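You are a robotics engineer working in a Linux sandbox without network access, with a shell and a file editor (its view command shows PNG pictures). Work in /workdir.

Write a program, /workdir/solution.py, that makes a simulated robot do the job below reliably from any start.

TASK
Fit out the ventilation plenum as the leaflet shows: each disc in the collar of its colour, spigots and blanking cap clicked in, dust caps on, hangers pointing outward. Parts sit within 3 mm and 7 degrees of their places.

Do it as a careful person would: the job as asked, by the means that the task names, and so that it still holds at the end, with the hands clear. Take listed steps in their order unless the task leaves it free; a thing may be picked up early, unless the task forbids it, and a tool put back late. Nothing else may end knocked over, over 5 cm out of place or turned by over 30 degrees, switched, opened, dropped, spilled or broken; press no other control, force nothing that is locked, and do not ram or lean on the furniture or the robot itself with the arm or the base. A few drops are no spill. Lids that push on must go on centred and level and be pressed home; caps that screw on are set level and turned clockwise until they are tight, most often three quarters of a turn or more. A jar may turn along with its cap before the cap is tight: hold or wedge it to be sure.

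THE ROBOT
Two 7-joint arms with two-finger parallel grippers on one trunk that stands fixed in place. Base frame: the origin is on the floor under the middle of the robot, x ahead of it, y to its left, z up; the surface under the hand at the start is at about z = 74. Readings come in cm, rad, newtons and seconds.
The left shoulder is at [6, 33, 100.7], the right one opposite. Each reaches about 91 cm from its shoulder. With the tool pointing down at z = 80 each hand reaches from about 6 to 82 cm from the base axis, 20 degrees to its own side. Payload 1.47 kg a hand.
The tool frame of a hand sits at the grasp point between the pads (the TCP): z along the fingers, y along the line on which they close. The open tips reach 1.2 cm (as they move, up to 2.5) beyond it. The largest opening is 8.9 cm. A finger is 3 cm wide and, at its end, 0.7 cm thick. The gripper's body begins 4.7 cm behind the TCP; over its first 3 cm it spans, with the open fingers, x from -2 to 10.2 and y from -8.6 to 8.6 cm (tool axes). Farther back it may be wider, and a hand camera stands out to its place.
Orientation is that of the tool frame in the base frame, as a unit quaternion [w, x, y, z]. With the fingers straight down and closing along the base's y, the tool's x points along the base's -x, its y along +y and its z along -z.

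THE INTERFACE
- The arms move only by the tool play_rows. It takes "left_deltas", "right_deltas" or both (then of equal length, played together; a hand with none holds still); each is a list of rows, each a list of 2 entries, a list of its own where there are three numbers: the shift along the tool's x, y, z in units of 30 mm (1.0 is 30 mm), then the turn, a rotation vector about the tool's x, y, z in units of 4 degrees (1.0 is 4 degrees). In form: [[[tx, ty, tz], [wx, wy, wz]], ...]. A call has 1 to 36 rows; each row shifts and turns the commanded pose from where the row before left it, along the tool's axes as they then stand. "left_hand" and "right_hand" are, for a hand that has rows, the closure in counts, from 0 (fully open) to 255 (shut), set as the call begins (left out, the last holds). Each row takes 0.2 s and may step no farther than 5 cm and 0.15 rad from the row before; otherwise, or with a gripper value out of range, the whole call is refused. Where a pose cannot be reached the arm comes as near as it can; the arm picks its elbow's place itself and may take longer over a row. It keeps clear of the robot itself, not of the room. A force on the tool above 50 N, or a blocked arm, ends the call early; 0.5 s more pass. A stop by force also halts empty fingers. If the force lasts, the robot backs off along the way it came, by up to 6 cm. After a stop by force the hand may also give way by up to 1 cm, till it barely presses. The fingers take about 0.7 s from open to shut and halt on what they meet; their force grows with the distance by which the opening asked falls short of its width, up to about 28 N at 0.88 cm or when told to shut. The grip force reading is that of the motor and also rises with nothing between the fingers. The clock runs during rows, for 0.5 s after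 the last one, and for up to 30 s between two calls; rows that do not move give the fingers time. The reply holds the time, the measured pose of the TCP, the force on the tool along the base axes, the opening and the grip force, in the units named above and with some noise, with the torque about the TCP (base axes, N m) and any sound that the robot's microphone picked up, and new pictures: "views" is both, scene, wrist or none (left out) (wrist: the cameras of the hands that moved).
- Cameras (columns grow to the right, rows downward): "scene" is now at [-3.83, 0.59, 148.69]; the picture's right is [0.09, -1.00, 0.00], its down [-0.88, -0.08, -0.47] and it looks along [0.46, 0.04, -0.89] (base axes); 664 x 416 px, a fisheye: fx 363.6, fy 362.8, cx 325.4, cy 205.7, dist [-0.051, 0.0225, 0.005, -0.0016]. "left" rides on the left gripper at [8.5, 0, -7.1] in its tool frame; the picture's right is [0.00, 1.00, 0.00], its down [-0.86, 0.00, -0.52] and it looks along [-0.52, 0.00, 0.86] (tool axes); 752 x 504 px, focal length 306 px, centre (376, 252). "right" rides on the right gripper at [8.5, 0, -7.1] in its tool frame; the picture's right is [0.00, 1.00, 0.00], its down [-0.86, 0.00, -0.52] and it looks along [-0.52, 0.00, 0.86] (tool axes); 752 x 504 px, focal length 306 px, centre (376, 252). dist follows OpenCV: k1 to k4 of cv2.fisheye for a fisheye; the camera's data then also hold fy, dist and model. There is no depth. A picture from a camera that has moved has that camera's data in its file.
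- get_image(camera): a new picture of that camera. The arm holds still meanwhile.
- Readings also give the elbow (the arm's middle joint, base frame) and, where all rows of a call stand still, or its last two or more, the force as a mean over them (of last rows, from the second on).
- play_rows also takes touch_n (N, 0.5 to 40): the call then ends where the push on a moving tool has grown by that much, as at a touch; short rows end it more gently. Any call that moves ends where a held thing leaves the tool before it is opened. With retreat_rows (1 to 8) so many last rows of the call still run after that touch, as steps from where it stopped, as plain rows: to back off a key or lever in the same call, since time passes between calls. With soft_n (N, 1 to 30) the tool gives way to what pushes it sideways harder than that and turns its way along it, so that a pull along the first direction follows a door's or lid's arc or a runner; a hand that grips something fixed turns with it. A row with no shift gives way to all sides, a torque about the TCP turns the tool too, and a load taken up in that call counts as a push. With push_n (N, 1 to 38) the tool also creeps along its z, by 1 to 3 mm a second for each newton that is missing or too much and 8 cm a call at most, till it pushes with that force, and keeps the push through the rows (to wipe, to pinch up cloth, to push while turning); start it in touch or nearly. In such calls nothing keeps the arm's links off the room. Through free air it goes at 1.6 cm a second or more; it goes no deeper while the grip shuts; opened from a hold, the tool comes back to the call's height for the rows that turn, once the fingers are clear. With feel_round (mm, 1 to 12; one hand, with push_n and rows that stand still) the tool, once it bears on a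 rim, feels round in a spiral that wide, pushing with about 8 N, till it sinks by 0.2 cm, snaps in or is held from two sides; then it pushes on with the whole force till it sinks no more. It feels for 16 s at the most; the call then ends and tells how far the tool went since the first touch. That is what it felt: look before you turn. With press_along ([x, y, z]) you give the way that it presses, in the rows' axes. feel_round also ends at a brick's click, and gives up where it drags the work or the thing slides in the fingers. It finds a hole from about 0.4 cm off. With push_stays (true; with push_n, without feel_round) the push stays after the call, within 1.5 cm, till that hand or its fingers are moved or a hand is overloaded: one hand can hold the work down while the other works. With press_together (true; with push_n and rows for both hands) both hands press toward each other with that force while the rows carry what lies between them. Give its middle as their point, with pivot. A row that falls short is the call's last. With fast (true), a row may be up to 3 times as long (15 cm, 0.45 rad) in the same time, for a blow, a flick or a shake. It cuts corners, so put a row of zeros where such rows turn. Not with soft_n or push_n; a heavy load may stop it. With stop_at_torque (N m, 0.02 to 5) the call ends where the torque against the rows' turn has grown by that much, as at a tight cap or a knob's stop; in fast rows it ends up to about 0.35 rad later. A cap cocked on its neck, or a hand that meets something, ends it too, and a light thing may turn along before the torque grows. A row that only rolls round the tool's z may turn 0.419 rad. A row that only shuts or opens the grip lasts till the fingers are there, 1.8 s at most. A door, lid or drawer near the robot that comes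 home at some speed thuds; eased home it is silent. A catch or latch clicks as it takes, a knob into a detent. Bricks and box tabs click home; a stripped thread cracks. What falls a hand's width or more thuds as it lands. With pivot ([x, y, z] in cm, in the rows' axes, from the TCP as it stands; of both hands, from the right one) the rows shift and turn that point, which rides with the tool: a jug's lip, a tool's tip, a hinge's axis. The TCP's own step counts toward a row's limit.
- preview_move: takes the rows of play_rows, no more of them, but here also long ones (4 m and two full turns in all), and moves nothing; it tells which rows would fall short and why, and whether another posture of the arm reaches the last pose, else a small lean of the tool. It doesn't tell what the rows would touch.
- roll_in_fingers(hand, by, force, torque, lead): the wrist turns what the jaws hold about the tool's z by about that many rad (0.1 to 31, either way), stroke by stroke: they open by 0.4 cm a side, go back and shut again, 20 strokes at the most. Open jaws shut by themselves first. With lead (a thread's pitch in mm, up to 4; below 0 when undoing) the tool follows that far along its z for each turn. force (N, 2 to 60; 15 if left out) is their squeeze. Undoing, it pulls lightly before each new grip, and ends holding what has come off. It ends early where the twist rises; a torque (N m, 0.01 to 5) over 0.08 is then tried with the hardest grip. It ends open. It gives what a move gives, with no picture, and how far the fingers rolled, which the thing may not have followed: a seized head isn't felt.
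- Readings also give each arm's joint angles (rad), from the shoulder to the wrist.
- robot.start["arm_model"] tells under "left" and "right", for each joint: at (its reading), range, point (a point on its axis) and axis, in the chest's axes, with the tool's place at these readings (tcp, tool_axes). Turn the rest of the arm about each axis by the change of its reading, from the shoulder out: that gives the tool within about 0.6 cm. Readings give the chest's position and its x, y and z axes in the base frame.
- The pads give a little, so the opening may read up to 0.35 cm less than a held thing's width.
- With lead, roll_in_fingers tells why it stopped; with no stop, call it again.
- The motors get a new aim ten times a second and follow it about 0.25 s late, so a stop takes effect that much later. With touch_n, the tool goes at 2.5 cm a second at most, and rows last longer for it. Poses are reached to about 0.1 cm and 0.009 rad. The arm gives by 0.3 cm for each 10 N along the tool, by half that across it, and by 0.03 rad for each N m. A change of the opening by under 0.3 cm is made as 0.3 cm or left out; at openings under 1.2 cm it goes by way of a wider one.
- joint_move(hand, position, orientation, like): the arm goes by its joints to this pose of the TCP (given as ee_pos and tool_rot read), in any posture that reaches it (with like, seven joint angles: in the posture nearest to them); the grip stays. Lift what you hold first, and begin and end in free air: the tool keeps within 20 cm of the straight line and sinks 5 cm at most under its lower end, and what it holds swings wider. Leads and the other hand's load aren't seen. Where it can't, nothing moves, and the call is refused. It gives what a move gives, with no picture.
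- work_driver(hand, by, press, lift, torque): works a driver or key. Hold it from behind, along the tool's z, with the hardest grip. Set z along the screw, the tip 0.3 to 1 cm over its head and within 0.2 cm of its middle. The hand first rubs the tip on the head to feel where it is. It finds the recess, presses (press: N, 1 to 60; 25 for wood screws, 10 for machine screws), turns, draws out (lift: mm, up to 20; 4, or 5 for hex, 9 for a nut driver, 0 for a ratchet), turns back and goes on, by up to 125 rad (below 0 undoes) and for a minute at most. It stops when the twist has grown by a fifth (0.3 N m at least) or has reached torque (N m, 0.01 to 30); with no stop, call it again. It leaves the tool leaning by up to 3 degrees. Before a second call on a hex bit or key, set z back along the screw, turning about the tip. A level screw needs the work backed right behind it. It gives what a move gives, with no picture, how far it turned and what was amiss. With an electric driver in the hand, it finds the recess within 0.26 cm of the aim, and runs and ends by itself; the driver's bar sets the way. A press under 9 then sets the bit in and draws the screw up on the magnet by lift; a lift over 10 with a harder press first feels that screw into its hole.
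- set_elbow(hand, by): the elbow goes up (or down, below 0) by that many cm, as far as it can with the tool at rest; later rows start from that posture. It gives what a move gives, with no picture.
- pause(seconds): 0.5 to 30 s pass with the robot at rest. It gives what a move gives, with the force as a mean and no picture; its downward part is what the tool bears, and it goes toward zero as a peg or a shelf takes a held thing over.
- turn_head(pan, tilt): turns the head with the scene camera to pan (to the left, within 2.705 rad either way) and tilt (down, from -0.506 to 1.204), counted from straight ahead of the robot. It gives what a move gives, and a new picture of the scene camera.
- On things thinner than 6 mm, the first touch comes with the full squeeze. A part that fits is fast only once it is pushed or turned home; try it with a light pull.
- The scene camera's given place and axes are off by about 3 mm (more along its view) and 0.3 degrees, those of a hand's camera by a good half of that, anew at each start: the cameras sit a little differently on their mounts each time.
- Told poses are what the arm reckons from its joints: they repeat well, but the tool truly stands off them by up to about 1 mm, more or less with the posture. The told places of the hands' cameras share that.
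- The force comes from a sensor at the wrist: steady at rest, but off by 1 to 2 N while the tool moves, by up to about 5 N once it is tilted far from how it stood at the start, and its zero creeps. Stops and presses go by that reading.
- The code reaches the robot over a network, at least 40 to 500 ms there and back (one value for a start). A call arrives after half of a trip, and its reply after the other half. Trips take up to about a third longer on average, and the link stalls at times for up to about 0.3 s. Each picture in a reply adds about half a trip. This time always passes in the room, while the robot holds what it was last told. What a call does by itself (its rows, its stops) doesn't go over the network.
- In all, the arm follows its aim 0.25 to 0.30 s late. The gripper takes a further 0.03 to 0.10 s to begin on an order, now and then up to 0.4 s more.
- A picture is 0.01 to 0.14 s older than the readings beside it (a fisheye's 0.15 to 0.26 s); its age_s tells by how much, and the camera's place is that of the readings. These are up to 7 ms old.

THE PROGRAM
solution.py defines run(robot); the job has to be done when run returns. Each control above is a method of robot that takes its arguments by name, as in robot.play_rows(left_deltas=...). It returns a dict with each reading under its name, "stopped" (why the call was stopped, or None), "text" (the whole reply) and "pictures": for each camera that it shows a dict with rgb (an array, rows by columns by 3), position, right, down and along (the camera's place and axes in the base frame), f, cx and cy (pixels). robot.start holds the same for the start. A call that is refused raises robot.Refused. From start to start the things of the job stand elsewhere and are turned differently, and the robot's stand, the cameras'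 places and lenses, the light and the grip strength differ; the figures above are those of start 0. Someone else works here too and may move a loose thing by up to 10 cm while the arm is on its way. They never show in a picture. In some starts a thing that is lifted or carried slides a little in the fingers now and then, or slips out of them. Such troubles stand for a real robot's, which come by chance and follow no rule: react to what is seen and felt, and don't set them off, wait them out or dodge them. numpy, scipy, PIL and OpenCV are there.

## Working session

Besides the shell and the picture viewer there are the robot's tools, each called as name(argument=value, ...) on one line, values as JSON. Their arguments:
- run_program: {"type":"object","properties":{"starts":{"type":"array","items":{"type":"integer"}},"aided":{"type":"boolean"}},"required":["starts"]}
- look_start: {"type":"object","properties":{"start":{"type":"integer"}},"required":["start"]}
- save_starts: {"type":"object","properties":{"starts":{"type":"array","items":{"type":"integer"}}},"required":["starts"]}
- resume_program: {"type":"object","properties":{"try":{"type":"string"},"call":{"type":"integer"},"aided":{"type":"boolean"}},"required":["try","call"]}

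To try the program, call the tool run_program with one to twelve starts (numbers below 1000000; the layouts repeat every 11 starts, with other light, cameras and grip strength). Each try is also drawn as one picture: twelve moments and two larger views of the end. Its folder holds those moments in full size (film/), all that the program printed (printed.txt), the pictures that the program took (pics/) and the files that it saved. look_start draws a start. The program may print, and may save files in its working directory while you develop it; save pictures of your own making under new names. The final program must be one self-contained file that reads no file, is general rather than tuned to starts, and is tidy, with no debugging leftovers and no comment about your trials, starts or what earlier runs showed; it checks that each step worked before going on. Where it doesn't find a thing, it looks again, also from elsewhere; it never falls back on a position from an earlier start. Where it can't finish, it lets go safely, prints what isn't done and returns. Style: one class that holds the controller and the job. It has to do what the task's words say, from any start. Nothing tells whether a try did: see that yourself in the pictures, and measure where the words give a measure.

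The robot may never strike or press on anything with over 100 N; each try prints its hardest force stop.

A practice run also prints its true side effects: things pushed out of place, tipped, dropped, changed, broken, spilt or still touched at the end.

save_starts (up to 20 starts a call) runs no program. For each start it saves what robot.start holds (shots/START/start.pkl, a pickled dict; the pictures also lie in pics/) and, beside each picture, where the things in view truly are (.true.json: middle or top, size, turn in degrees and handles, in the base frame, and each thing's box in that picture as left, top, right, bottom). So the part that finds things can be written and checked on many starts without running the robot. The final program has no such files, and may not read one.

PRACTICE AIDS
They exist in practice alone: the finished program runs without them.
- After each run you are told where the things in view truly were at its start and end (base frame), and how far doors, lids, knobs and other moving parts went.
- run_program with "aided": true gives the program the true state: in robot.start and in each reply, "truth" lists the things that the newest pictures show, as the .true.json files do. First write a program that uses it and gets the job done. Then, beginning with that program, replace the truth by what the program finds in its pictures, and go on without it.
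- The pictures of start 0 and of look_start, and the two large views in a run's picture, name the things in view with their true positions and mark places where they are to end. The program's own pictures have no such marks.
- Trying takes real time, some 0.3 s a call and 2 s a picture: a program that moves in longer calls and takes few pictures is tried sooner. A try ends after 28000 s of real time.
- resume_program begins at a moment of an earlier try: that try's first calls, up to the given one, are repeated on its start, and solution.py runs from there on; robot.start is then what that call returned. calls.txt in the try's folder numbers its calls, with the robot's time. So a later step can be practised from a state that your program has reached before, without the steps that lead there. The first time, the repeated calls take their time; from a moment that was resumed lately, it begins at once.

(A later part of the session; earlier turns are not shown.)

```bash
cd /workdir && python3 sm.py runs/009_start{1,2,3} | cut -c1-260
```

```text
== runs/009_start1

30 l grey hanger c2.6 (61,-30)  L34 s.62 s.62 E[4,-1,0]y0.4t71.3/71 prior[-0.6,-4.9,-0.8] s.54 H[-1,4,-2]y0.3t0.3/5 s.78 s.50 E[0,-2,0]y0.0t0.0/2
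44 r orange disc c1.1 (73,-24) VIA L0 s.78 s.72 E[2,0,0]y-0.5 !! plan: RuntimeError('there is no way to take the part') look_around([ 50.94 -27.98  87 !! plan: RuntimeError('there is no way to take the part') look_around([ 51.78 -24.53  99 !! plan: RuntimeErro
128 r orange disc c0.4 (51,-28)  L0 s.77 s.76 E[0,2,0]y0.3 s.26 H[0,1,0]y0.3t0.2/0 s.84 s.71 E[0,1,0]y0.0
142 r green disc c0.1 (50,-57)  L0 s.80 s.73 E[2,0,0]y0.4 s.31 H[0,2,0]y0.2t0.6/1 s.84 s.72 E[0,0,0]y0.0
155 l purple disc c0.5 (54,41)  L0 s.78 s.73 E[1,0,0]y0.2 s.52 H[-1,1,-4]y-0.0t0.1/0 s.85 s.71 E[1,0,0]y-3.0
170 l yellow disc c0.6 (77,19)  L10 s.79 s.79 E[0,0,0]y-0.2 s.59 H[-1,0,-3]y-0.0t0.3/0 s.83 s.76 E[0,1,0]y0.0
183 l blue disc c1.0 (61,26)  L10 s.79 s.79 E[1,0,0]y0.2 !! pick: RuntimeError('the fingers missed the part') look_around([60.67 26.42 75.07
196 l blue disc c1.1 (57,31)  L10 s.80 s.80 E[0,-1,0]y-0.0 s.63 H[0,1,-3]y0.1t0.4/1 s.80 s.73 E[0,-1,0]y5.0
210 l black blanking cap c0.8 (66,37)  L0 s.71 s.73 E[1,-1,0]y2.1 s.65 H[1,0,0]y-0.2t4.9/0 s.81 P! s.70 E[0,0,0]y0.0
223 l grey spigot c0.2 (47,27)  L0 s.72 s.73 E[1,0,0] s.72 H[-1,0,-2]t0.3/0 s.83 FEEL[-0.06, 0.07, -0.54] P! s.71 E[0,0,0]
239 l grey spigot c0.1 (42,4)  L0 s.71 s.70 E[0,-1,0] s.73 H[1,0,0]t0.2/0 s.78 P! s.73 E[1,0,0]
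253 r grey spigot c0.4 (50,-49)  L0 s.70 s.72 E[1,-1,0] s.62 s.82 P! s.74
267 l grey spigot c1.0 (74,4)  L10 s.73 s.67 E[0,0,0] s.65 H[0,1,-2]t0.5/0 s.80 P! s.76 E[1,0,0]
281 r grey spigot c1.5 (81,-44)  L10 s.76 s.70 s.49 s.80 P! s.72
295 r red dust cap c0.3 (56,-38)  L0 s.79 s.78 E[2,0,1]y-0.3 prior[0.1,1.8,4.4] s.43 H[0,-1,-4]y-0.2t0.1/1 s.82 s.74 E[0,-1,0]y0.0
309 r red dust cap c0.3 (42,-6)  L0 s.76 s.77 E[0,1,1]y0.6 s.69 H[1,0,-1]y-0.0t0.3/0 s.83 s.76 E[0,0,0]y0.0
322 l red dust cap c0.7 (69,18)  L0 s.76 s.76 E[0,0,1]y0.6 s.61 H[0,1,-2]y0.3t0.1/0 s.83 s.75 E[0,1,0]y0.0
337 l red dust cap c0.9 (48,15)  L0 s.75 s.74 E[0,0,1]y-0.3 s.72 H[0,1,-2]y0.2t0.3/0 s.80 s.73 E[0,0,0]y0.0
352 r red dust cap c1.1 (42,-35)  L0 s.79 s.81 E[0,-1,1]y0.5 s.72 H[1,0,-1]y0.2t0.5/0 s.83 s.74 E[0,0,0]y0.0
== runs/009_start2

31 drag(drag(9.3 right (69.00,-15.30,74.21 y72 t71.3) -> (70.74,-16.10,74.21 y52 t71.3))) s.69 s.48 E[-3,-1,-4]y1.3t68.7/71 look_around([ 73.59 -12.46  74
48 r grey hanger c6.1 (71,-16) VIA L4 s.72 s.70 E[-2,-3,0]y0.5t71.3/71
58 r grey hanger c1.3 (47,12)  L34 s.48 s.57 E[-1,-1,-1]y-0.0t71.3/71 !! line_up: RuntimeError('the part left the fingers') !! insert: RuntimeError('the part left the fingers') look_around([54.54 -9.55 93.62
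71 drag(drag(15.9 right (58.44,-22.42,74.23 y42 t71.3) -> (58.91,-26.78,74.23 y82 t71.3))) s.66 s.62 E[-3,-2,-1]y-0.1t71.3/71 look_around([ 59.54 -22.19  74
84 drag(drag(9.7 right (58.61,-26.86,74.23 y75 t71.3) -> (56.61,-32.86,74.23 y75 t71.3))) s.64 s.55 E[-1,-3,-1]y-2.5t70.0/71 look_around([ 57.79 -28.39  74
97 r grey hanger c5.6 (57,-33) VIA L4 s.81 s.80 E[-1,-3,-1]y0.4t71.3/71
106 l grey hanger c1.9 (48,-17)  L34 s.65 s.64 E[2,0,-1]y-0.5t71.3/71 prior[-0.8,-1.4,-3.8] s.64 H[0,0,-1]y0.5t0.4/0 s.80 s.51 E[-1,-2,0]y0.0t0.0/2 search_bench(0) search_bench(60) search_bench(-60)
173 r orange disc c0.4 (75,-20)  L10 s.73 s.73 E[0,0,0]y0.4 s.41 H[0,0,0]y-0.0t0.1/0 s.88 s.64 E[-2,1,0]y0.0
186 r green disc c0.4 (56,-42)  L10 s.80 s.80 E[0,-1,0]y0.3 s.55 H[-1,-1,-3]y0.1t0.1/0 s.83 s.69 E[-2,-2,0]y0.0
199 l yellow disc c0.4 (69,34)  L1 s.81 s.76 E[0,-1,0]y-0.1 s.49 H[-2,0,-4]y-0.0t0.5/1 s.86 s.77 E[0,-1,0]y2.0
215 l purple disc c0.3 (50,20)  L0 s.77 s.70 E[0,-1,0]y-0.7 s.52 H[-2,0,-4]y-0.7t4.9/0 s.83 FEEL[-0.1, 0.09, -1.3] s.71 E[-1,1,0]y0.0
232 l blue disc c0.9 (64,19)  L10 s.81 s.81 E[0,-2,0]y0.2 s.61 H[-2,-1,-3]y-0.3t0.4/1 s.81 s.69 E[-1,0,0]y-1.0
247 l black blanking cap c0.9 (80,34)  L10 s.64 s.66 E[0,-2,0]y2.4 s.58 H[-1,-1,-2]y-0.7t0.3/1 s.84 P! s.69 E[-1,0,0]y0.0
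260 l grey spigot c0.3 (51,39)  L0 s.70 s.70 E[1,-1,0] s.71 H[-1,0,0]t0.4/0 s.80 P! s.71 E[-1,0,0]
273 l grey spigot c0.1 (41,9)  L0 s.71 s.69 E[0,0,0] s.67 H[0,-1,0]t0.5/0 s.76 P! s.65 E[0,0,0]
286 l grey spigot c0.3 (75,23)  L0 s.69 s.67 E[0,-1,0] s.73 H[0,-2,0]t0.3/0 s.81 P! s.72 E[-1,0,0]
300 r grey spigot c0.4 (66,-41)  L0 s.71 s.71 s.74 s.80 P! s.72
314 r grey spigot c0.1 (53,-22)  L0 s.70 s.69 E[0,-1,0] s.68 H[-2,0,-1]t0.4/1 s.75 P! s.71 E[0,-1,0]
327 r red dust cap c0.2 (41,-8)  L0 s.76 s.77 E[0,-1,0]y-0.2 s.66 H[0,-1,-1]y-0.1t0.3/0 s.83 s.74 E[-1,-1,0]y0.0
340 r red dust cap c0.4 (45,-45)  L0 s.77 s.77 E[1,-1,0]y0.1 s.68 H[0,-1,-1]y0.1t0.2/0 s.85 s.72 E[-1,-1,0]y1.0
353 r red dust cap c0.6 (49,-32)  L0 s.75 s.75 E[0,-1,0]y-0.6 s.67 H[0,-2,-2]y-0.0t0.4/1 s.85 s.75 E[0,-1,0]y0.0
367 l red dust cap c1.0 (73,12)  L0 s.78 s.77 E[-1,-1,0]y-0.1 s.66 H[-1,0,-2]y0.1t0.5/0 s.82 s.76 E[-1,0,0]y-1.0
381 l red dust cap c1.0 (40,24)  L0 s.80 s.77 E[0,-1,0]y-1.6 s.71 H[0,0,-2]y0.2t0.2/0 s.83 s.75 E[-1,0,0]y0.0
== runs/009_start3

29 drag(drag(7.8 right (80.96,-31.89,74.18 y-158 t67.9) -> (78.96,-33.89,74.18 y-158 t67.9))) s.64 s.55 E[3,1,-1]y2.1t65.8/67 look_around([ 74.75 -35.79  74
44 r grey hanger c2.1 (79,-33)  L34 s.66 s.65 E[3,2,0]y0.1t71.3/71 prior[-0.2,0.4,-3.2] s.48 H[0,-2,-1]y-0.3t0.2/0 s.85 s.52 E[2,2,0]y0.0t0.0/2
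58 drag(drag(14.3 right (76.42,-16.41,74.23 y-174 t71.3) -> (81.22,-21.32,74.23 y146 t71.3))) s.63 s.54 E[2,0,-2]y6.4t67.4/71 look_around([ 77.37 -18.75  74
73 r grey hanger c5.5 (81,-20) VIA L11 s.77 s.74 E[3,-1,0]y0.4t71.3/71
82 r grey hanger c1.8 (54,-28)  L34 s.61 s.59 E[1,2,0]y-0.5t71.3/71 prior[0.5,-1.3,-2.6] s.57 H[1,1,-2]y0.4t4.8/1 s.84 FEEL[-0.16, 0.05, -3.6] s.52 E[1,-1,0]y0.0t0.0/2
98 l yellow disc c0.5 (54,37)  L0 s.80 s.75 E[1,0,0]y0.5 s.48 H[-2,1,-2]y-0.3t0.3/0 s.86 s.77 E[0,0,0]y4.0
113 l purple disc c0.4 (75,49)  L0 s.75 s.72 E[1,0,0]y-0.2 s.42 H[-2,0,-2]y-0.2t4.7/0 s.86 s.74 E[0,1,0]y-1.0
126 l blue disc c1.2 (78,17)  L10 s.81 s.80 E[1,0,0]y-0.3 s.57 H[-1,1,-3]y0.3 s.83 s.68 E[0,2,0]y-1.0
140 r orange disc c1.3 (59,-23)  L10 s.74 s.63 E[0,2,-2]y0.1t0.8/0 s.49 H[-2,0,-2]y-0.0t0.5/1 s.80 s.69 E[2,1,0]y1.0
155 r green disc c1.0 (80,-46)  L10 s.79 s.78 E[1,0,0]y-0.1 s.63 H[-1,-1,-4]y0.1t0.3/0 s.74 s.68 E[1,0,0]y-4.0
169 l black blanking cap c1.4 (49,50)  L10 s.59 s.58 E[0,1,0]y0.6 s.40 H[0,0,0]y0.1t0.3/0 s.85 P! s.66 E[0,1,0]y0.0
184 l grey spigot c0.2 (70,26)  L0 s.71 s.73 E[1,0,1] s.71 H[0,0,0]t0.3/0 s.82 P! s.70 E[0,1,0]
198 l grey spigot c0.0 (61,50)  L0 s.74 s.74 E[1,0,1] s.71 H[0,1,0]t0.3/0 s.79 P! s.69 E[2,0,0]
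211 r grey spigot c0.4 (62,-39)  L0 s.74 s.70 s.70 s.81 P! s.70
226 r grey spigot c0.1 (48,-20)  L0 s.74 s.67 !! pick: RuntimeError('the fingers missed the part') look_around([ 48.12 -20.13  76
239 r grey spigot c0.3 (49,-29)  L0 s.76 s.71 s.70 s.76 P! s.67 search_bench(0)
270 r grey spigot c2.8 (79,-6)  L20 s.57 s.58 E[3,1,0] prior[3.5,-1.3,0.1] s.65 H[0,0,-3]t0.2/1 s.75 P! s.77 E[1,0,0]
284 r red dust cap c0.2 (50,-44)  L0 s.74 s.76 E[0,0,1]y0.9 s.71 H[0,-2,-1]y-0.3t0.3/0 s.84 s.73 E[0,0,0]y0.0
298 l red dust cap c0.7 (58,25)  L0 s.75 s.73 E[0,0,1]y-0.0 s.68 H[1,1,0]y0.1t0.1/0 s.82 s.76 E[0,0,0]y0.0
312 l red dust cap c0.4 (47,24)  L0 s.78 s.77 E[1,0,1]y1.3 s.71 H[1,2,0]y-0.1t0.2/0 s.85 s.76 E[0,0,0]y0.0
326 r red dust cap c0.5 (71,-46)  L0 s.74 s.74 E[0,0,1]y-0.4 s.70 H[0,-1,-2]y-0.1t0.1/0 s.85 s.73 E[0,0,0]y0.0
341 r red dust cap c1.2 (49,9)  L10 s.76 s.74 E[1,0,1]y0.4 s.58 H[0,0,-1]y-0.1t10.1/0 s.84 s.72 E[0,0,0]y0.0
```

```bash
cd /workdir && python3 sm.py runs/009_start{6,9,10} | cut -c1-260
```

```text
== runs/009_start6

29 l grey hanger c4.0 (44,-23) VIA L22 s.73 s.49 E[1,-2,1]y2.2t81.2/82
38 l grey hanger c1.3 (40,23)  L34 s.54 s.50 E[1,1,0]y-0.4t71.3/71 s.53 H[0,0,1]y-0.2t0.2/1 s.83 s.50 E[0,-1,0]y0.0t0.0/2
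52 drag(drag(9.2 right (51.19,-16.63,74.24 y1 t69.5) -> (50.65,-22.31,74.24 y41 t69.5))) s.71 s.50 E[-2,0,-4]y7.1t69.3/71 look_around([ 52.73 -18.18  74
67 r grey hanger c4.6 (50,-22) VIA L11 s.76 s.77 E[0,-4,0]y0.3t71.3/71
78 r grey hanger c1.2 (41,-30)  L34 s.65 s.60 E[0,3,0]y-0.2t71.3/71 s.50 H[0,-3,-2]y0.0t0.2/1 s.84 FEEL[-0.04, -0.31, -3.61] s.49 E[1,1,0]y0.0t0.0/1
94 l blue disc c0.4 (60,26)  L0 s.80 s.78 E[0,0,0]y0.4 s.48 H[-2,2,-3]y0.2t4.9/0 s.81 FEEL[-0.1, 0.13, -1.26] s.73 E[0,1,0]y0.0
111 l purple disc c0.1 (47,36)  L0 s.77 s.72 E[0,0,0]y-0.3 s.53 H[-2,1,-3]y-0.1 s.85 s.72 E[0,0,0]y0.0
125 l yellow disc c0.1 (72,48)  L0 s.80 s.79 E[1,0,0]y-0.2 s.54 H[-2,0,-3]y-0.0t0.1/0 s.82 s.73 E[1,0,0]y2.0
139 l orange disc c0.1 (38,-11)  L0 s.73 s.74 E[1,0,0]y-0.3 s.59 H[-1,2,-2]y0.5t0.3/0 s.84 s.62 E[1,1,0]y2.0
153 r green disc c0.9 (53,-27)  L0 s.80 s.80 E[0,0,0]y-0.2 s.49 H[-2,-2,-4]y0.1t5.0/0 s.80 s.68 E[0,-1,0]y-3.0
168 l black blanking cap c1.2 (42,46)  L0 s.68 s.67 E[0,0,0]y-1.6 s.69 H[0,1,0]y-0.0t0.3/0 s.83 P! s.68 E[1,1,0]y0.0
182 l grey spigot c0.2 (74,30)  L0 s.71 s.69 E[0,0,0] s.72 H[0,0,-1]t0.2/0 s.79 P! s.70 E[1,0,0]
195 l grey spigot c0.1 (35,1)  L0 s.72 s.68 E[0,0,0] !! pick: RuntimeError("something is in the fingers' way") look_around([35.16  1.36 76.76
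207 l grey spigot c0.2 (69,18)  L0 s.69 s.68 E[0,0,1] s.77 H[0,1,-1]t0.2/0 s.82 P! s.69 E[0,1,0]
220 l grey spigot c0.2 (38,5)  L0 s.73 s.70 E[0,0,1] s.72 H[0,0,-1]t0.4/0 s.77 P! s.68 E[1,0,0]
233 r grey spigot c0.4 (67,-42)  L0 s.68 s.65 s.73 s.78 P! s.67
247 r grey spigot c0.1 (44,-50)  L0 s.70 s.68 s.71 s.84 P! s.68
260 r red dust cap c0.4 (42,-23)  L0 s.73 s.73 E[0,0,1]y0.2 s.68 H[0,-1,0]y-0.0t0.2/0 s.86 s.70 E[0,0,0]y0.0
274 l red dust cap c0.5 (66,6)  L0 s.77 s.76 E[0,0,1]y0.3 s.71 H[0,2,-1]y0.0t0.2/1 s.83 s.74 E[1,1,0]y0.0
288 l red dust cap c0.2 (59,38)  L0 s.78 s.80 E[0,0,1]y-2.1 s.67 H[0,2,-1]y0.2t0.3/0 s.77 s.75 E[1,1,0]y0.0
302 r red dust cap c0.9 (53,-36)  L0 s.77 s.79 E[0,0,1]y0.2 s.66 H[0,-1,1]y-0.2t4.9/0 s.82 s.71 E[0,0,0]y0.0
316 l red dust cap c1.7 (45,24)  L0 s.77 s.75 E[0,1,1]y1.0 s.71 H[0,2,0]y0.2t0.4/0 s.84 s.76 E[0,0,0]y0.0
== runs/009_start9

30 l grey hanger c3.9 (40,-17) VIA L26 s.62 s.64 E[-1,-2,1]y0.1t71.3/71
39 l grey hanger c1.3 (58,-20)  L34 s.63 s.61 E[3,1,1]y0.4t71.3/71 s.53 H[1,4,-1]y0.2t0.3/0 s.78 s.46 E[0,-1,1]y0.1t0.0/2
53 l grey spigot c1.0 (74,20) VIA L0 s.66 s.58 E[1,1,2]t1.3/0 !! plan: RuntimeError('there is no way to take the part') look_around([ 42.95 -10.91  87 !! plan: RuntimeError('there is no way to take the part') look_around([46.31 -9.7  99.52 !! plan: RuntimeErro
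105 drag(drag(8.3 left (73.93,3.35,74.32 y104 t71.3) -> (78.27,6.39,74.32 y124 t71.3))) s.69 s.61 E[0,-2,-3]y5.0t69.4/71 look_around([75.69 10.22 74.3 
119 l grey hanger c5.2 (78,6) VIA L26 s.65 s.65 E[3,-1,1]y-0.1t71.3/71
128 l grey hanger c1.9 (57,-18)  L34 s.62 s.57 E[2,1,1]y0.1t71.3/71 s.52 H[0,-2,-1]y-0.2t0.1/0 s.82 s.41 E[0,2,1]y0.1t0.0/2
142 l yellow disc c0.3 (60,43)  L0 s.79 s.80 E[1,1,1]y0.2 s.35 H[1,-1,2]y-0.0t0.2/0 s.86 s.71 E[0,0,1]y0.1
155 l orange disc c0.0 (42,-1)  L0 s.70 s.70 E[1,1,1]y0.9 s.40 H[0,0,1]y-0.0t0.4/1 s.81 s.59 E[0,0,1]y1.1
168 l purple disc c0.7 (75,50)  L10 s.76 s.76 E[1,1,1]y-0.2 s.54 H[0,2,-2]y-0.3t0.4/1 s.81 s.64 E[0,1,1]y-0.9
182 l blue disc c1.0 (54,30)  L10 s.79 s.79 E[1,1,1]y0.3 !! pick: RuntimeError('the fingers missed the part') look_around([53.88 30.1  75.2 
195 l blue disc c0.4 (60,36)  L0 s.80 s.80 E[0,0,1]y0.4 s.37 H[0,-1,2]y-0.7t0.3/1 s.80 s.69 E[0,0,1]y-0.9
208 r green disc c2.5 (78,-27)  L20 s.78 s.76 E[1,1,1]y-0.1 s.66 H[0,-1,-2]y0.3t0.2/0 s.81 s.63 E[0,0,1]y0.1
222 l black blanking cap c1.1 (45,46)  L0 s.62 s.59 E[1,1,1]y0.8 s.46 H[0,2,-1]y0.1t0.2/0 s.82 P! s.65 E[1,1,1]y0.1
236 l grey spigot c0.1 (43,-11)  L0 s.69 s.67 E[1,1,1] s.75 H[0,1,0]t0.5/1 s.81 P! s.67 E[1,1,1]
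249 l grey spigot c0.1 (73,39)  L0 s.67 s.60 E[0,1,1] s.68 H[1,0,2]t0.3/0 s.76 P! s.60 E[1,1,1]
262 l grey spigot c0.4 (65,30)  L2 s.50 s.59 E[1,0,2] s.72 H[1,0,2]t0.3/0 s.75 P! s.67 E[1,1,1]
275 l grey spigot c1.0 (53,-11)  L10 s.68 s.67 s.73 s.79 P! s.60
288 r grey spigot c3.7 (85,-14)  L30 s.67 s.59 s.64 s.88 FEEL[-0.11, -0.1, -0.52] P! s.76
306 r red dust cap c0.3 (58,-27)  L0 s.77 s.76 E[0,0,2]y-1.6 s.60 H[0,-1,1]y0.0t5.0/0 s.83 s.76 E[0,0,1]y0.1
320 l red dust cap c0.6 (66,51)  L0 s.74 s.75 E[0,0,2]y0.4 s.66 H[1,2,0]y0.1t0.3/0 s.80 FEEL[-0.1, 0.0, -0.84] s.75 E[0,1,1]y0.1
337 l red dust cap c0.3 (41,21)  L0 s.74 s.71 E[1,0,2]y1.7 s.70 H[1,2,0]y0.1t0.1/0 s.83 s.74 E[0,1,1]y0.1
351 l red dust cap c0.8 (55,62)  L0 s.75 s.76 E[0,0,2]y0.7 s.60 H[1,3,0]y0.1t0.2/0 s.82 FEEL[-0.12, 0.03, -0.88] s.70 E[0,1,1]y0.1
367 r red dust cap c0.9 (45,-23)  L0 s.78 s.76 E[1,0,2]y0.2 s.63 H[0,-2,0]y-0.0t0.3/0 s.80 FEEL[-0.11, -0.06, -0.83] s.71 E[0,0,1]y0.1
== runs/009_start10

29 r grey hanger c4.5 (71,-22) VIA L17 s.83 E[2,1,-1]y4.4t98.5/93
40 l grey hanger c2.1 (52,16)  L34 s.70 s.62 E[2,3,-2]y0.4t71.3/71 prior[0.1,-1.9,-2.6] s.57 H[0,3,-2]y0.3t0.3/2 s.45 s.48 E[-1,0,-1]y0.1t0.0/1
55 r grey hanger c13.0 (72,-29) VIA L10 s.66 E[-2,2,-1]y-34.3t90.4/94
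66 r grey hanger c1.6 (58,-17)  L34 s.66 s.59 E[0,3,-2]y0.1t71.3/71 prior[-0.6,-1.0,-4.5] s.44 H[-1,-4,-3]y-0.1t0.3/1 s.43 FEEL[0.08, -0.37, -3.61] s.56 E[-1,3,-1]y0.1t0.0/1
82 l yellow disc c0.4 (56,33)  L0 s.80 s.76 E[-1,1,-1]y0.1 s.46 H[-3,1,-3]y0.1t0.2/0 s.86 s.72 E[-1,0,-1]y-7.9
97 l purple disc c0.1 (48,23)  L0 s.80 s.74 E[-1,1,-2]y-0.2 s.51 H[-3,2,-4]y0.1t0.2/0 s.86 s.71 E[-1,1,-1]y0.1
111 r orange disc c0.5 (49,-45)  L0 s.76 s.72 E[-1,1,-2]y-0.2 s.45 H[-2,0,-3]y0.2t4.9/0 s.86 s.63 E[-1,1,-1]y1.1
126 r green disc c0.8 (48,-33)  L10 s.81 s.81 E[0,0,-2]y0.5 s.62 H[-2,0,-4]y0.4t0.1/0 s.81 s.64 E[-1,0,-1]y0.1
140 r blue disc c4.3 (78,-1)  L20 s.80 s.80 E[-1,1,-1]y0.2 s.50 H[0,0,-3]y-0.1t4.8/1 s.81 s.70 E[-1,0,-1]y0.1
153 l black blanking cap c2.4 (82,47)  L20 s.62 s.62 E[-1,0,-1]y-0.2 !! line_up: RuntimeError('the part left the fingers') !! insert: RuntimeError('the part left the fingers') look_around([80.18 43.11 86.08
168 l black blanking cap c1.9 (81,45)  L20 s.60 s.58 E[0,1,-1]y-0.2 s.39 H[1,1,-1]y0.0t0.4/0 s.86 P! s.63 E[-1,1,-1]y0.1
181 l grey spigot c0.3 (65,32)  L0 s.72 s.74 E[0,1,-1] s.72 H[-2,2,-2]t0.2/0 s.82 P! s.69 E[-1,1,-1]
194 l grey spigot c0.0 (51,43)  L0 s.73 s.75 E[-1,0,-1] s.76 H[-1,3,-2]t0.1/0 s.80 P! s.68 E[0,1,-1]
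207 r grey spigot c0.5 (48,-23)  L0 s.70 s.73 E[-1,2,-1] s.74 s.84 P! s.70
222 r grey spigot c1.4 (81,-44)  L10 s.75 s.77 !! pick: RuntimeError('the fingers missed the part') look_around([ 80.67 -44.3   76
231 l grey spigot c1.9 (57,19)  L10 s.72 s.71 E[-1,0,-1] s.68 H[1,1,2]t4.9/2 s.80 FEEL[0.08, 0.12, -0.07] P! s.68 E[0,1,-1]
248 r grey spigot c3.7 (81,-44)  L10 s.05 s.05 !! locate: RuntimeError('the part is not where it was') !! pick: RuntimeError('the part is not where it was') look_around([ 80.62 -44.29  76
257 r grey spigot c0.6 (74,-42)  L0 s.69 s.67 s.71 s.83 P! s.68
272 r red dust cap c0.3 (58,-48)  L0 s.77 s.76 E[-1,2,-1]y-1.0 s.53 H[0,0,0]y-0.2t4.9/0 s.87 s.71 E[0,0,-2]y-0.9
285 r red dust cap c0.4 (61,-32)  L0 s.77 s.76 E[0,-1,-1]y-0.8 s.65 H[0,-2,-2]y-0.0t0.3/0 s.84 s.74 E[-1,0,-2]y-0.9
298 r red dust cap c0.6 (67,-45)  L0 s.78 s.78 E[0,0,-1]y0.8 s.68 H[0,-1,-3]y0.1t0.4/1 s.86 FEEL[-0.05, -0.03, -0.86] s.72 E[-1,0,-2]y0.1
314 l red dust cap c0.8 (66,50)  L0 s.78 s.79 E[-1,0,-1]y-0.7 s.70 H[-1,2,-2]y-0.1t0.2/0 s.85 s.72 E[0,1,-2]y0.1
328 l red dust cap c0.8 (76,22)  L0 s.78 s.79 E[-1,2,-1]y1.5 !! line_up: RuntimeError('the part left the fingers') !! insert: RuntimeError('the part left the fingers') look_around([74.72 20.68 88.74
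345 l red dust cap c0.8 (76,24)  L10 s.75 s.75 E[-1,2,-1]y-0.7 s.63 H[-1,2,-2]y0.3t10.2/1 s.84 s.78 E[-1,1,-2]y1.1
```

```bash
cd /workdir; ls; wc -l src/*; cat mk.sh; cat src/00_head.py src/10_shapes.py
```

```text
__pycache__
base.py
cal0.pkl
cal0L.npy
dbg.py
dv.py
e1.py
e2.py
ed.py
kin.py
lib.py
mg.py
mk.sh
mont.py
pics
runs
shots
sm.py
solution.py
src
src_v1
start0
t1.py
t10.py
t11.py
t12.py
t2.py
t3.py
t4.py
t5.py
t6.py
t7.py
t8.py
t9.py
tplan.py
u1.py
u2.py
u3.py
u4.py
u5.py
v
w0.pkl
w1.pkl
w10.pkl
w2.pkl
w3.pkl
w4.pkl
w5.pkl
w6.pkl
w7.pkl
w8.pkl
w9.pkl
   99 src/00_head.py
  237 src/10_shapes.py
  243 src/20_vision.py
  165 src/30_maps.py
   80 src/40_arm.py
  557 src/50_job.py
 1381 total
#!/bin/bash
# mk.sh [final | resume-state-file]
cd /workdir
if [ "$1" = final ]; then cat src/*.py > solution.py; else cat src/*.py dbg.py > solution.py; [ -n "$1" ] && sed -i "s#^RESUME = None#RESUME = '$(realpath $1)'#" solution.py; fi
python3 -m py_compile solution.py && echo built
"""Fit out the ventilation plenum in the leaflet's order: hangers, discs, blanking cap, spigots, dust caps.

Parts are found by colour and measured by fitting their outlines to the hand cameras' pictures.
Grasps are planned against a height map of the bench and the arms' kinematics.
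Lengths are in cm, forces in N and angles in degrees; joint angles and rotation vectors are in rad.
"""
import itertools
import math
from functools import lru_cache
from types import SimpleNamespace as Record

import cv2
import numpy as np

cv2.setNumThreads(1)


# ---------------------------------------------------------------- poses (4 x 4 matrices)

UP = np.array([0.0, 0.0, 1.0])


def pose(position=(0, 0, 0), turn=(0, 0, 0)):
    """Pose from a position and either a rotation vector or a rotation matrix."""
    turn = np.asarray(turn, float)
    T = np.eye(4)
    T[:3, :3] = turn if turn.ndim == 2 else cv2.Rodrigues(turn)[0]
    T[:3, 3] = position
    return T


def spin(axis, degrees):
    return pose(turn=np.eye(3)["xyz".index(axis)] * math.radians(degrees))


def inverse(T):
    return pose(-T[:3, 3] @ T[:3, :3], T[:3, :3].T)


def apply(T, points):
    """Points moved by a pose, or by each of a stack of poses."""
    points = np.asarray(points, float)
    if T.ndim == 2:
        return points @ T[:3, :3].T + T[:3, 3]
    return points @ T[:, :3, :3].transpose(0, 2, 1) + T[:, None, :3, 3]


def lifted(T, height):
    return pose(UP * height) @ T


def turn_of(T):
    return cv2.Rodrigues(np.ascontiguousarray(T[:3, :3]))[0].ravel()


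def from_quaternion(position, quaternion):
    axis = np.array(quaternion[1:], float)
    return pose(position, 2 * math.atan2(np.linalg.norm(axis), quaternion[0]) * unit(axis))


def quaternion_of(T):
    half = np.linalg.norm(turn_of(T)) / 2
    return [math.cos(half), *(math.sin(half) * unit(turn_of(T))).tolist()]


def turn_between(A, B):
    return math.degrees(np.linalg.norm(turn_of(inverse(A) @ B)))


def tilt_of(T):
    return math.degrees(math.acos(np.clip(T[2, 2], -1, 1)))


def gap(A, B):
    """Level distance between the origins of two poses."""
    return float(np.linalg.norm(A[:2, 3] - B[:2, 3]))


def stepped(T, step, frame):
    """The pose shifted by step[:3] and turned by step[3:], both in the given frame."""
    return frame @ pose(step[:3], step[3:]) @ inverse(frame) @ T


def unit(vectors):
    return vectors / np.maximum(np.linalg.norm(vectors, axis=-1, keepdims=True), 1e-9)


def grid(*axes):
    return np.stack(np.meshgrid(*axes, indexing="ij"), -1).reshape(-1, len(axes)).astype(float)


def span(limit, step):
    """Evenly spaced values from -limit to limit."""
    return np.linspace(-limit, limit, 2 * round(limit / step) + 1)


def circle(radius, count, height=0.0):
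    angles = np.arange(count) * 2 * np.pi / count
    return np.column_stack([radius * np.cos(angles), radius * np.sin(angles), np.full(count, height)])


# ---------------------------------------------------------------- shapes

def edge_samples(points, tangents, one_face, other_face):
    """Points on edges, each with its tangent and the normals of the two faces that meet there."""
    return np.stack(np.broadcast_arrays(points, tangents, one_face, other_face), 1)


def block(x, y, z, spacing=0.35):
    ends = np.sort(np.array([x, y, z], float))
    axes, edges = np.eye(3), []
    for a, b, c in ((0, 1, 2), (1, 2, 0), (2, 0, 1)):
        length = ends[a, 1] - ends[a, 0]
        count = max(1, round(length / spacing))
        run = np.outer(ends[a, 0] + (np.arange(count) + 0.5) * length / count, axes[a])
        for i, j in itertools.product((0, 1), repeat=2):
            points = run + ends[b, i] * axes[b] + ends[c, j] * axes[c]
            edges.append(edge_samples(points, axes[a], axes[b] * (2 * i - 1), axes[c] * (2 * j - 1)))
    return Record(edges=np.concatenate(edges), corners=grid(*ends), ends=ends, radii=None)


def tube(outer, inner, z, centre=(0, 0), sides=48, spacing=0.4):
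    radial, middle = circle(1, sides), np.array([*centre, 0.0])
    around = np.cross(UP, radial)
    edges = [edge_samples(middle + radius * radial + height * UP, around, side * radial, end * UP)
             for radius, side in ((outer, 1), (inner, -1)) if radius for height, end in zip(z, (-1, 1))]
    facet = around * math.tan(math.pi / sides)
    edges += [edge_samples(middle + outer * radial + height * UP, UP, radial - facet, radial + facet)
              for height in np.arange(z[0] + spacing, z[1] - spacing / 2, spacing)]
    ends = np.array([(c - outer, c + outer) for c in centre] + [z])
    corners = np.concatenate([middle + circle(outer, 24, height) for height in z])
    return Record(edges=np.concatenate(edges), corners=corners, ends=ends, radii=(outer, inner))


def marking(points, tangents):
    """A line on a surface, which shows from every side."""
    return edge_samples(points, tangents, UP, -UP)


def ring(radius, count, centre):
    return marking(circle(radius, count) + centre, np.cross(UP, circle(1, count)))


def shape(*solids, markings=()):
    corners = np.concatenate([solid.corners for solid in solids])
    middle = (corners.min(0) + corners.max(0)) / 2
    return Record(solids=solids, edges=np.concatenate([solid.edges for solid in solids] + list(markings)),
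                  corners=corners, middle=middle, radius=np.linalg.norm(corners - middle, axis=1).max())


def middle_of(thing):
    return apply(thing.pose, thing.body.middle)


def hidden(body, T, points, eye, margin):
    """Which points a shape at a pose, grown by a margin, hides from the eye."""
    points, eye = apply(inverse(T), points), apply(inverse(T), eye)
    rays = eye - points + 1e-9
    covered = np.zeros(len(points), bool)
    for solid in body.solids:
        low, high = (solid.ends[:, 0] - margin - points) / rays, (solid.ends[:, 1] + margin - points) / rays
        enter, leave = np.minimum(low, high).max(1).clip(min=0), np.maximum(low, high).min(1).clip(max=1)
        if solid.radii is None:
            covered |= enter < leave
            continue
        offset, run = points[:, :2] - solid.ends[:2].mean(1), (rays[:, :2] ** 2).sum(1)
        nearest = -(offset * rays[:, :2]).sum(1) / run
        miss = (offset ** 2).sum(1) - nearest ** 2 * run
        outer, bore = (np.sqrt((radius ** 2 - miss).clip(min=0) / run)
                       for radius in (solid.radii[0] + margin, solid.radii[1] and solid.radii[1] - margin))
        enter, leave = np.maximum(enter, nearest - outer), np.minimum(leave, nearest + outer)
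        covered |= (enter < leave) & ((enter < nearest - bore) | (leave > nearest + bore))
    return covered


def resting(body, turn, centre):
    """The pose in which a shape, turned so, touches the plane z = 0 with a point of it over the origin."""
    x, y, _ = apply(turn, centre)
    return pose((-x, -y, -apply(turn, body.corners)[:, 2].min())) @ turn


# ---------------------------------------------------------------- the hand

FULL_OPENING = 8.88
CAMERA, CAMERA_SLANT = np.array([8.5, 0.0, -7.1]), 31.1
DOWN = spin("y", 180)


def tip_reach(opening):
    """How far the fingertips stand beyond the TCP; the fingers swing on links."""
    return math.sqrt(5.5 ** 2 - (opening / 2 - 0.9) ** 2) - 2.99


@lru_cache(maxsize=32)
def fingers(narrow, wide):
    """The room that the fingers and the palm take while the opening goes from wide to narrow."""
    tip, solids = tip_reach(narrow), [block((-2.1, 2.1), (-5.1, 5.1), (-7.5, -4.7), 1.0)]
    for side in (-1, 1):
        for half, inner, outer, back, front in ((1.5, 0, 0.75, 0.9, 0), (1.6, 0, 1.3, 4.0, 0.9),
                                                (1.3, -0.6, 2.4, 5.2, 3.9), (1.0, -0.6, 3.5, 6.4, 5.0),
                                                (1.0, -0.6, 4.2, 9.5, 6.2)):
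            solids.append(block((-half, half), (side * (narrow / 2 + inner), side * (wide / 2 + outer)),
                                (tip - back, tip - front), 0.75))
    return shape(*solids)


HOUSING = shape(block((-3.6, 3.6), (-5.2, 5.2), (-15, -7), 1.2), block((-5.4, -3), (-2, 2), (-13, -7.8), 1.2),
                block((6.8, 10.3), (-1.6, 1.6), (-9, -5.4), 0.8), block((3, 7), (-0.7, 0.7), (-11.5, -8), 1.2),
                tube(6, 0, (-32, -15), sides=16, spacing=2.5))


@lru_cache(maxsize=32)
def hand_points(narrow, wide):
    bodies = (fingers(narrow, wide), HOUSING)
    return np.concatenate([body.edges[:, 0] for body in bodies] + [body.corners for body in bodies])


# ---------------------------------------------------------------- the things of the job

BENCH_HEIGHT = 74.0
LID, COLLAR_TOP = 7.5, 8.9
COLLARS = [(0.345 + 4.14 * row, 8.48 * column) for row in (1, -1) for column in (1, 0, -1)]
PLENUM = shape(block((-9.18, 9.18), (-13.45, 13.45), (0, LID), 0.5),
               *[tube(3.03, 2.64, (LID, COLLAR_TOP), centre) for centre in COLLARS],
               *[tube(2.8, 1.72, (LID - 0.1, LID), centre) for centre in COLLARS],
               *[block((-2.4, 2.4), (side * 13.4, side * 14.6), (2.65, 6.65)) for side in (-1, 1)],
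               *[block((end * 9.1, end * 10.8), (side * 6.7, side * 10.7), (0, 1.2), 2)
                 for end in (-1, 1) for side in (-1, 1)])
RACK = shape(block((-3, 3), (-7.5, 7.5), (0, 0.6)),
             *[block((-2.93, 2.93), (y - 1, y + 1), (0.6, 3.1)) for y in (-3, 4.5)])
LEAFLET, LEAFLET_LEAN, LEAFLET_TOP = shape(block((0, 0.05), (-21, 21), (0.5, 30.2), 1.0)), 30, 27
LEAFLET_ROOM = shape(*[block((height / 2 - 0.3, 17), (-21.5, 21.5), (0, height + 2.25), 50)
                       for height in np.arange(0, LEAFLET_TOP, 2.25)])

HOLE_RADII = {"orange": 0.225, "purple": 0.29, "yellow": 0.355, "blue": 0.42, "green": 0.48}
DISCS = {colour: shape(tube(2.52, 0, (0, 0.4)), tube(0.6, 0, (0.4, 2.2), sides=16, spacing=0.7),
                       markings=[ring(radius, 8, hole) for hole in circle(1.36, 6, 0.39)])
         for colour, radius in HOLE_RADII.items()}
DISC = DISCS["yellow"]
BLANKING_CAP = shape(tube(2.45, 0, (0, 1.0)), tube(3.0, 0, (1.0, 1.4)),
                     block((-1.75, 1.75), (-0.37, 0.37), (1.4, 3.2), 0.5))
SPIGOT = shape(tube(2.45, 2.3, (0, 1.0)), tube(3.05, 2.3, (1.0, 1.4)), tube(2.8, 2.56, (1.4, 5.4)),
               markings=[ring(2.8, 48, height * UP) for height in (4.0, 4.3)])
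DUST_CAP = shape(tube(2.4, 0, (0, 1.2)), tube(2.9, 0, (1.2, 1.5)), block((-1.72, 1.72), (-0.37, 0.37), (1.5, 3.3), 0.5))
HANGER = shape(block((0, 0.2), (-2, 2), (0.05, 8.5)), block((0, 3), (-2, 2), (8.25, 8.5)),
               tube(0.82, 0, (8.5, 8.7), (1.68, 0), sides=16),
               markings=[marking(grid([0], np.linspace(-1.8, 1.8, 10), [8.5]), (0, 1, 0))])


def rests(body, tilts, period, step, centre=None, height=0.0):
    """Poses in which a shape may lie on the bench: each tilt at headings up to its period."""
    centre = body.middle if centre is None else centre
    return [lifted(resting(body, spin("z", heading) @ spin("y", tilt), centre), height)
            for tilt in tilts for heading in range(0, period, step)]


def grasp(point, lean, bite, width):
    """The tool's pose, leaning about its closing line, with its fingertips bite cm past a point."""
    return pose(point) @ spin("y", lean) @ DOWN @ pose((0, 0, bite - tip_reach(width)))


def grip(width, play, period, choices):
    """Ways to hold a part: for each choice of grasp and cost, a row of the tool poses that its symmetry makes alike."""
    tools = [[spin("z", heading) @ tool for heading in range(0, 360, period)] for tool, _ in choices]
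    return Record(width=width, opening=round(width + play, 1), tools=np.array(tools),
                  costs=np.array([cost for _, cost in choices]))


def top_grip(width, floor, bite, period, headings=(0,)):
    """Grasps from above on a knob, rib or tube, best with the fingertips just clear of the plate under it."""
    choices = []
    for lean, heading, spare in itertools.product(range(-30, 31, 10), headings, (0.25, 0.9)):
        height = floor + spare + 1.5 * abs(math.sin(math.radians(lean))) + bite * math.cos(math.radians(lean))
        choices.append((spin("z", heading) @ grasp((0, 0, height), lean, bite, width),
                        (lean / 18) ** 2 + 4 * (spare - 0.25)))
    return grip(width, 1.3, period, choices)


def rim_grip(width, height, bite, period):
    """Grasps from all sides across a round part's rim, for moving it about."""
    return grip(width, 1.4, period, [(spin("z", heading) @ grasp((0, 0, height), lean, bite, width), 1.0)
                                     for heading in range(0, period, 20) for lean in range(0, 360, 15)])


def hanger_grip(points, leans, bites):
    """Grasps across a hanger's width; the camera is best placed where it sees the back of the plate."""
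    return grip(4.0, 1.4, 360, [(grasp(point, -lean, bite, 4.0) @ spin("z", flip),
                                 ((lean - 32) / 30) ** 2 + flip / 120 + (max(bites) - bite))
                                for point in points for lean in leans for bite in bites for flip in (0, 180)])


def straddle(opening):
    """Ways to set one fingertip on a lying hanger's plate and one on its flange, so as to drag it."""
    choices = []
    for slope, lean, aside in itertools.product((12, 19, 27, 35), (-16, -8, 0, 8, 16), (-0.8, 0, 0.8)):
        on_flange = pose((opening * math.sin(math.radians(slope)), aside, 8.7)) @ spin("y", slope - 90)
        tips = on_flange @ pose((-opening / 2, 0, 1.5 * abs(math.sin(math.radians(lean))))) @ spin("x", lean) @ DOWN
        choices += [(tips @ spin("z", flip) @ pose(-tip_reach(opening) * UP),
                     ((slope - 23) / 12) ** 2 + (lean / 10) ** 2 + abs(aside)) for flip in (90, -90)]
    return grip(opening, 0, 360, choices)


# How each kind of thing is found:
#   bodies: its shape in each colour; probe: the height at which that colour shows;
#   rests: how it may lie, the usual way first; spread: how far from its colour these are centred.
# How it is fitted:
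#   grips: the first is for fitting it, the others only for moving it about; lays: how it is put down;
#   seat: its height on the plenum; entry: how deep it goes in; push: the force that takes it home;
#   clicks: whether that is heard.
HANGER_BEND = (0.6, 0, 7.6)
STRADDLE = straddle(4.0)
RACK_KIND = Record(bodies={"wood": RACK}, probe=1.0, spread=-1, rests=rests(RACK, [0], 360, 6))
KINDS = {
    "hanger": Record(
        bodies={"grey": HANGER}, probe=2.0, spread=0.9,
        rests=rests(HANGER, [71.3, 82, 93], 360, 8, HANGER_BEND) + rests(HANGER, [65], 360, 8, HANGER_BEND, 0.3),
        grips=[hanger_grip([HANGER_BEND], range(12, 53, 5), (0.6, 0.9, 1.2)),
               hanger_grip([(0.3, 0, 8.4), HANGER_BEND, (0.1, 0, 6), (0.1, 0, 4.5)], range(-180, 180, 15), (0.5, 0.9))],
        period=360, lays=rests(HANGER, [71.3], 360, 30), seat=2.95, entry=3.7, push=5, clicks=False),
    "disc": Record(
        bodies=DISCS, probe=0.4, spread=-1, rests=rests(DISC, [0], 60, 10),
        grips=[top_grip(1.2, 0.4, 0.7, 60, range(0, 60, 15))],
        period=60, lays=rests(DISC, [0], 1, 1), seat=LID, entry=1.4, push=6, clicks=False),
    "blanking cap": Record(
        bodies={"black": BLANKING_CAP}, probe=1.4, spread=-1, rests=rests(BLANKING_CAP, [0], 180, 10),
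        grips=[top_grip(0.8, 1.4, 0.7, 180), rim_grip(6.0, 1.2, 0.4, 180)],
        period=180, lays=rests(BLANKING_CAP, [0], 180, 30), seat=LID + 0.4, entry=1.0, push=36, clicks=True),
    "spigot": Record(
        bodies={"grey": SPIGOT}, probe=2.5, spread=-1, rests=rests(SPIGOT, [0], 1, 1),
        grips=[top_grip(5.6, 1.4, 1.6, 15), rim_grip(5.6, 3.4, 1.0, 15)],
        period=15, lays=rests(SPIGOT, [0], 1, 1), seat=LID + 0.4, entry=1.0, push=36, clicks=True),
    "dust cap": Record(
        bodies={"red": DUST_CAP}, probe=1.5, spread=-1, rests=rests(DUST_CAP, [0], 180, 10),
        grips=[top_grip(0.8, 1.5, 0.7, 180), rim_grip(5.8, 1.35, 0.4, 180)],
        period=180, lays=rests(DUST_CAP, [0], 180, 30), seat=LID + 4.6, entry=1.2, push=22, clicks=False),
}
```

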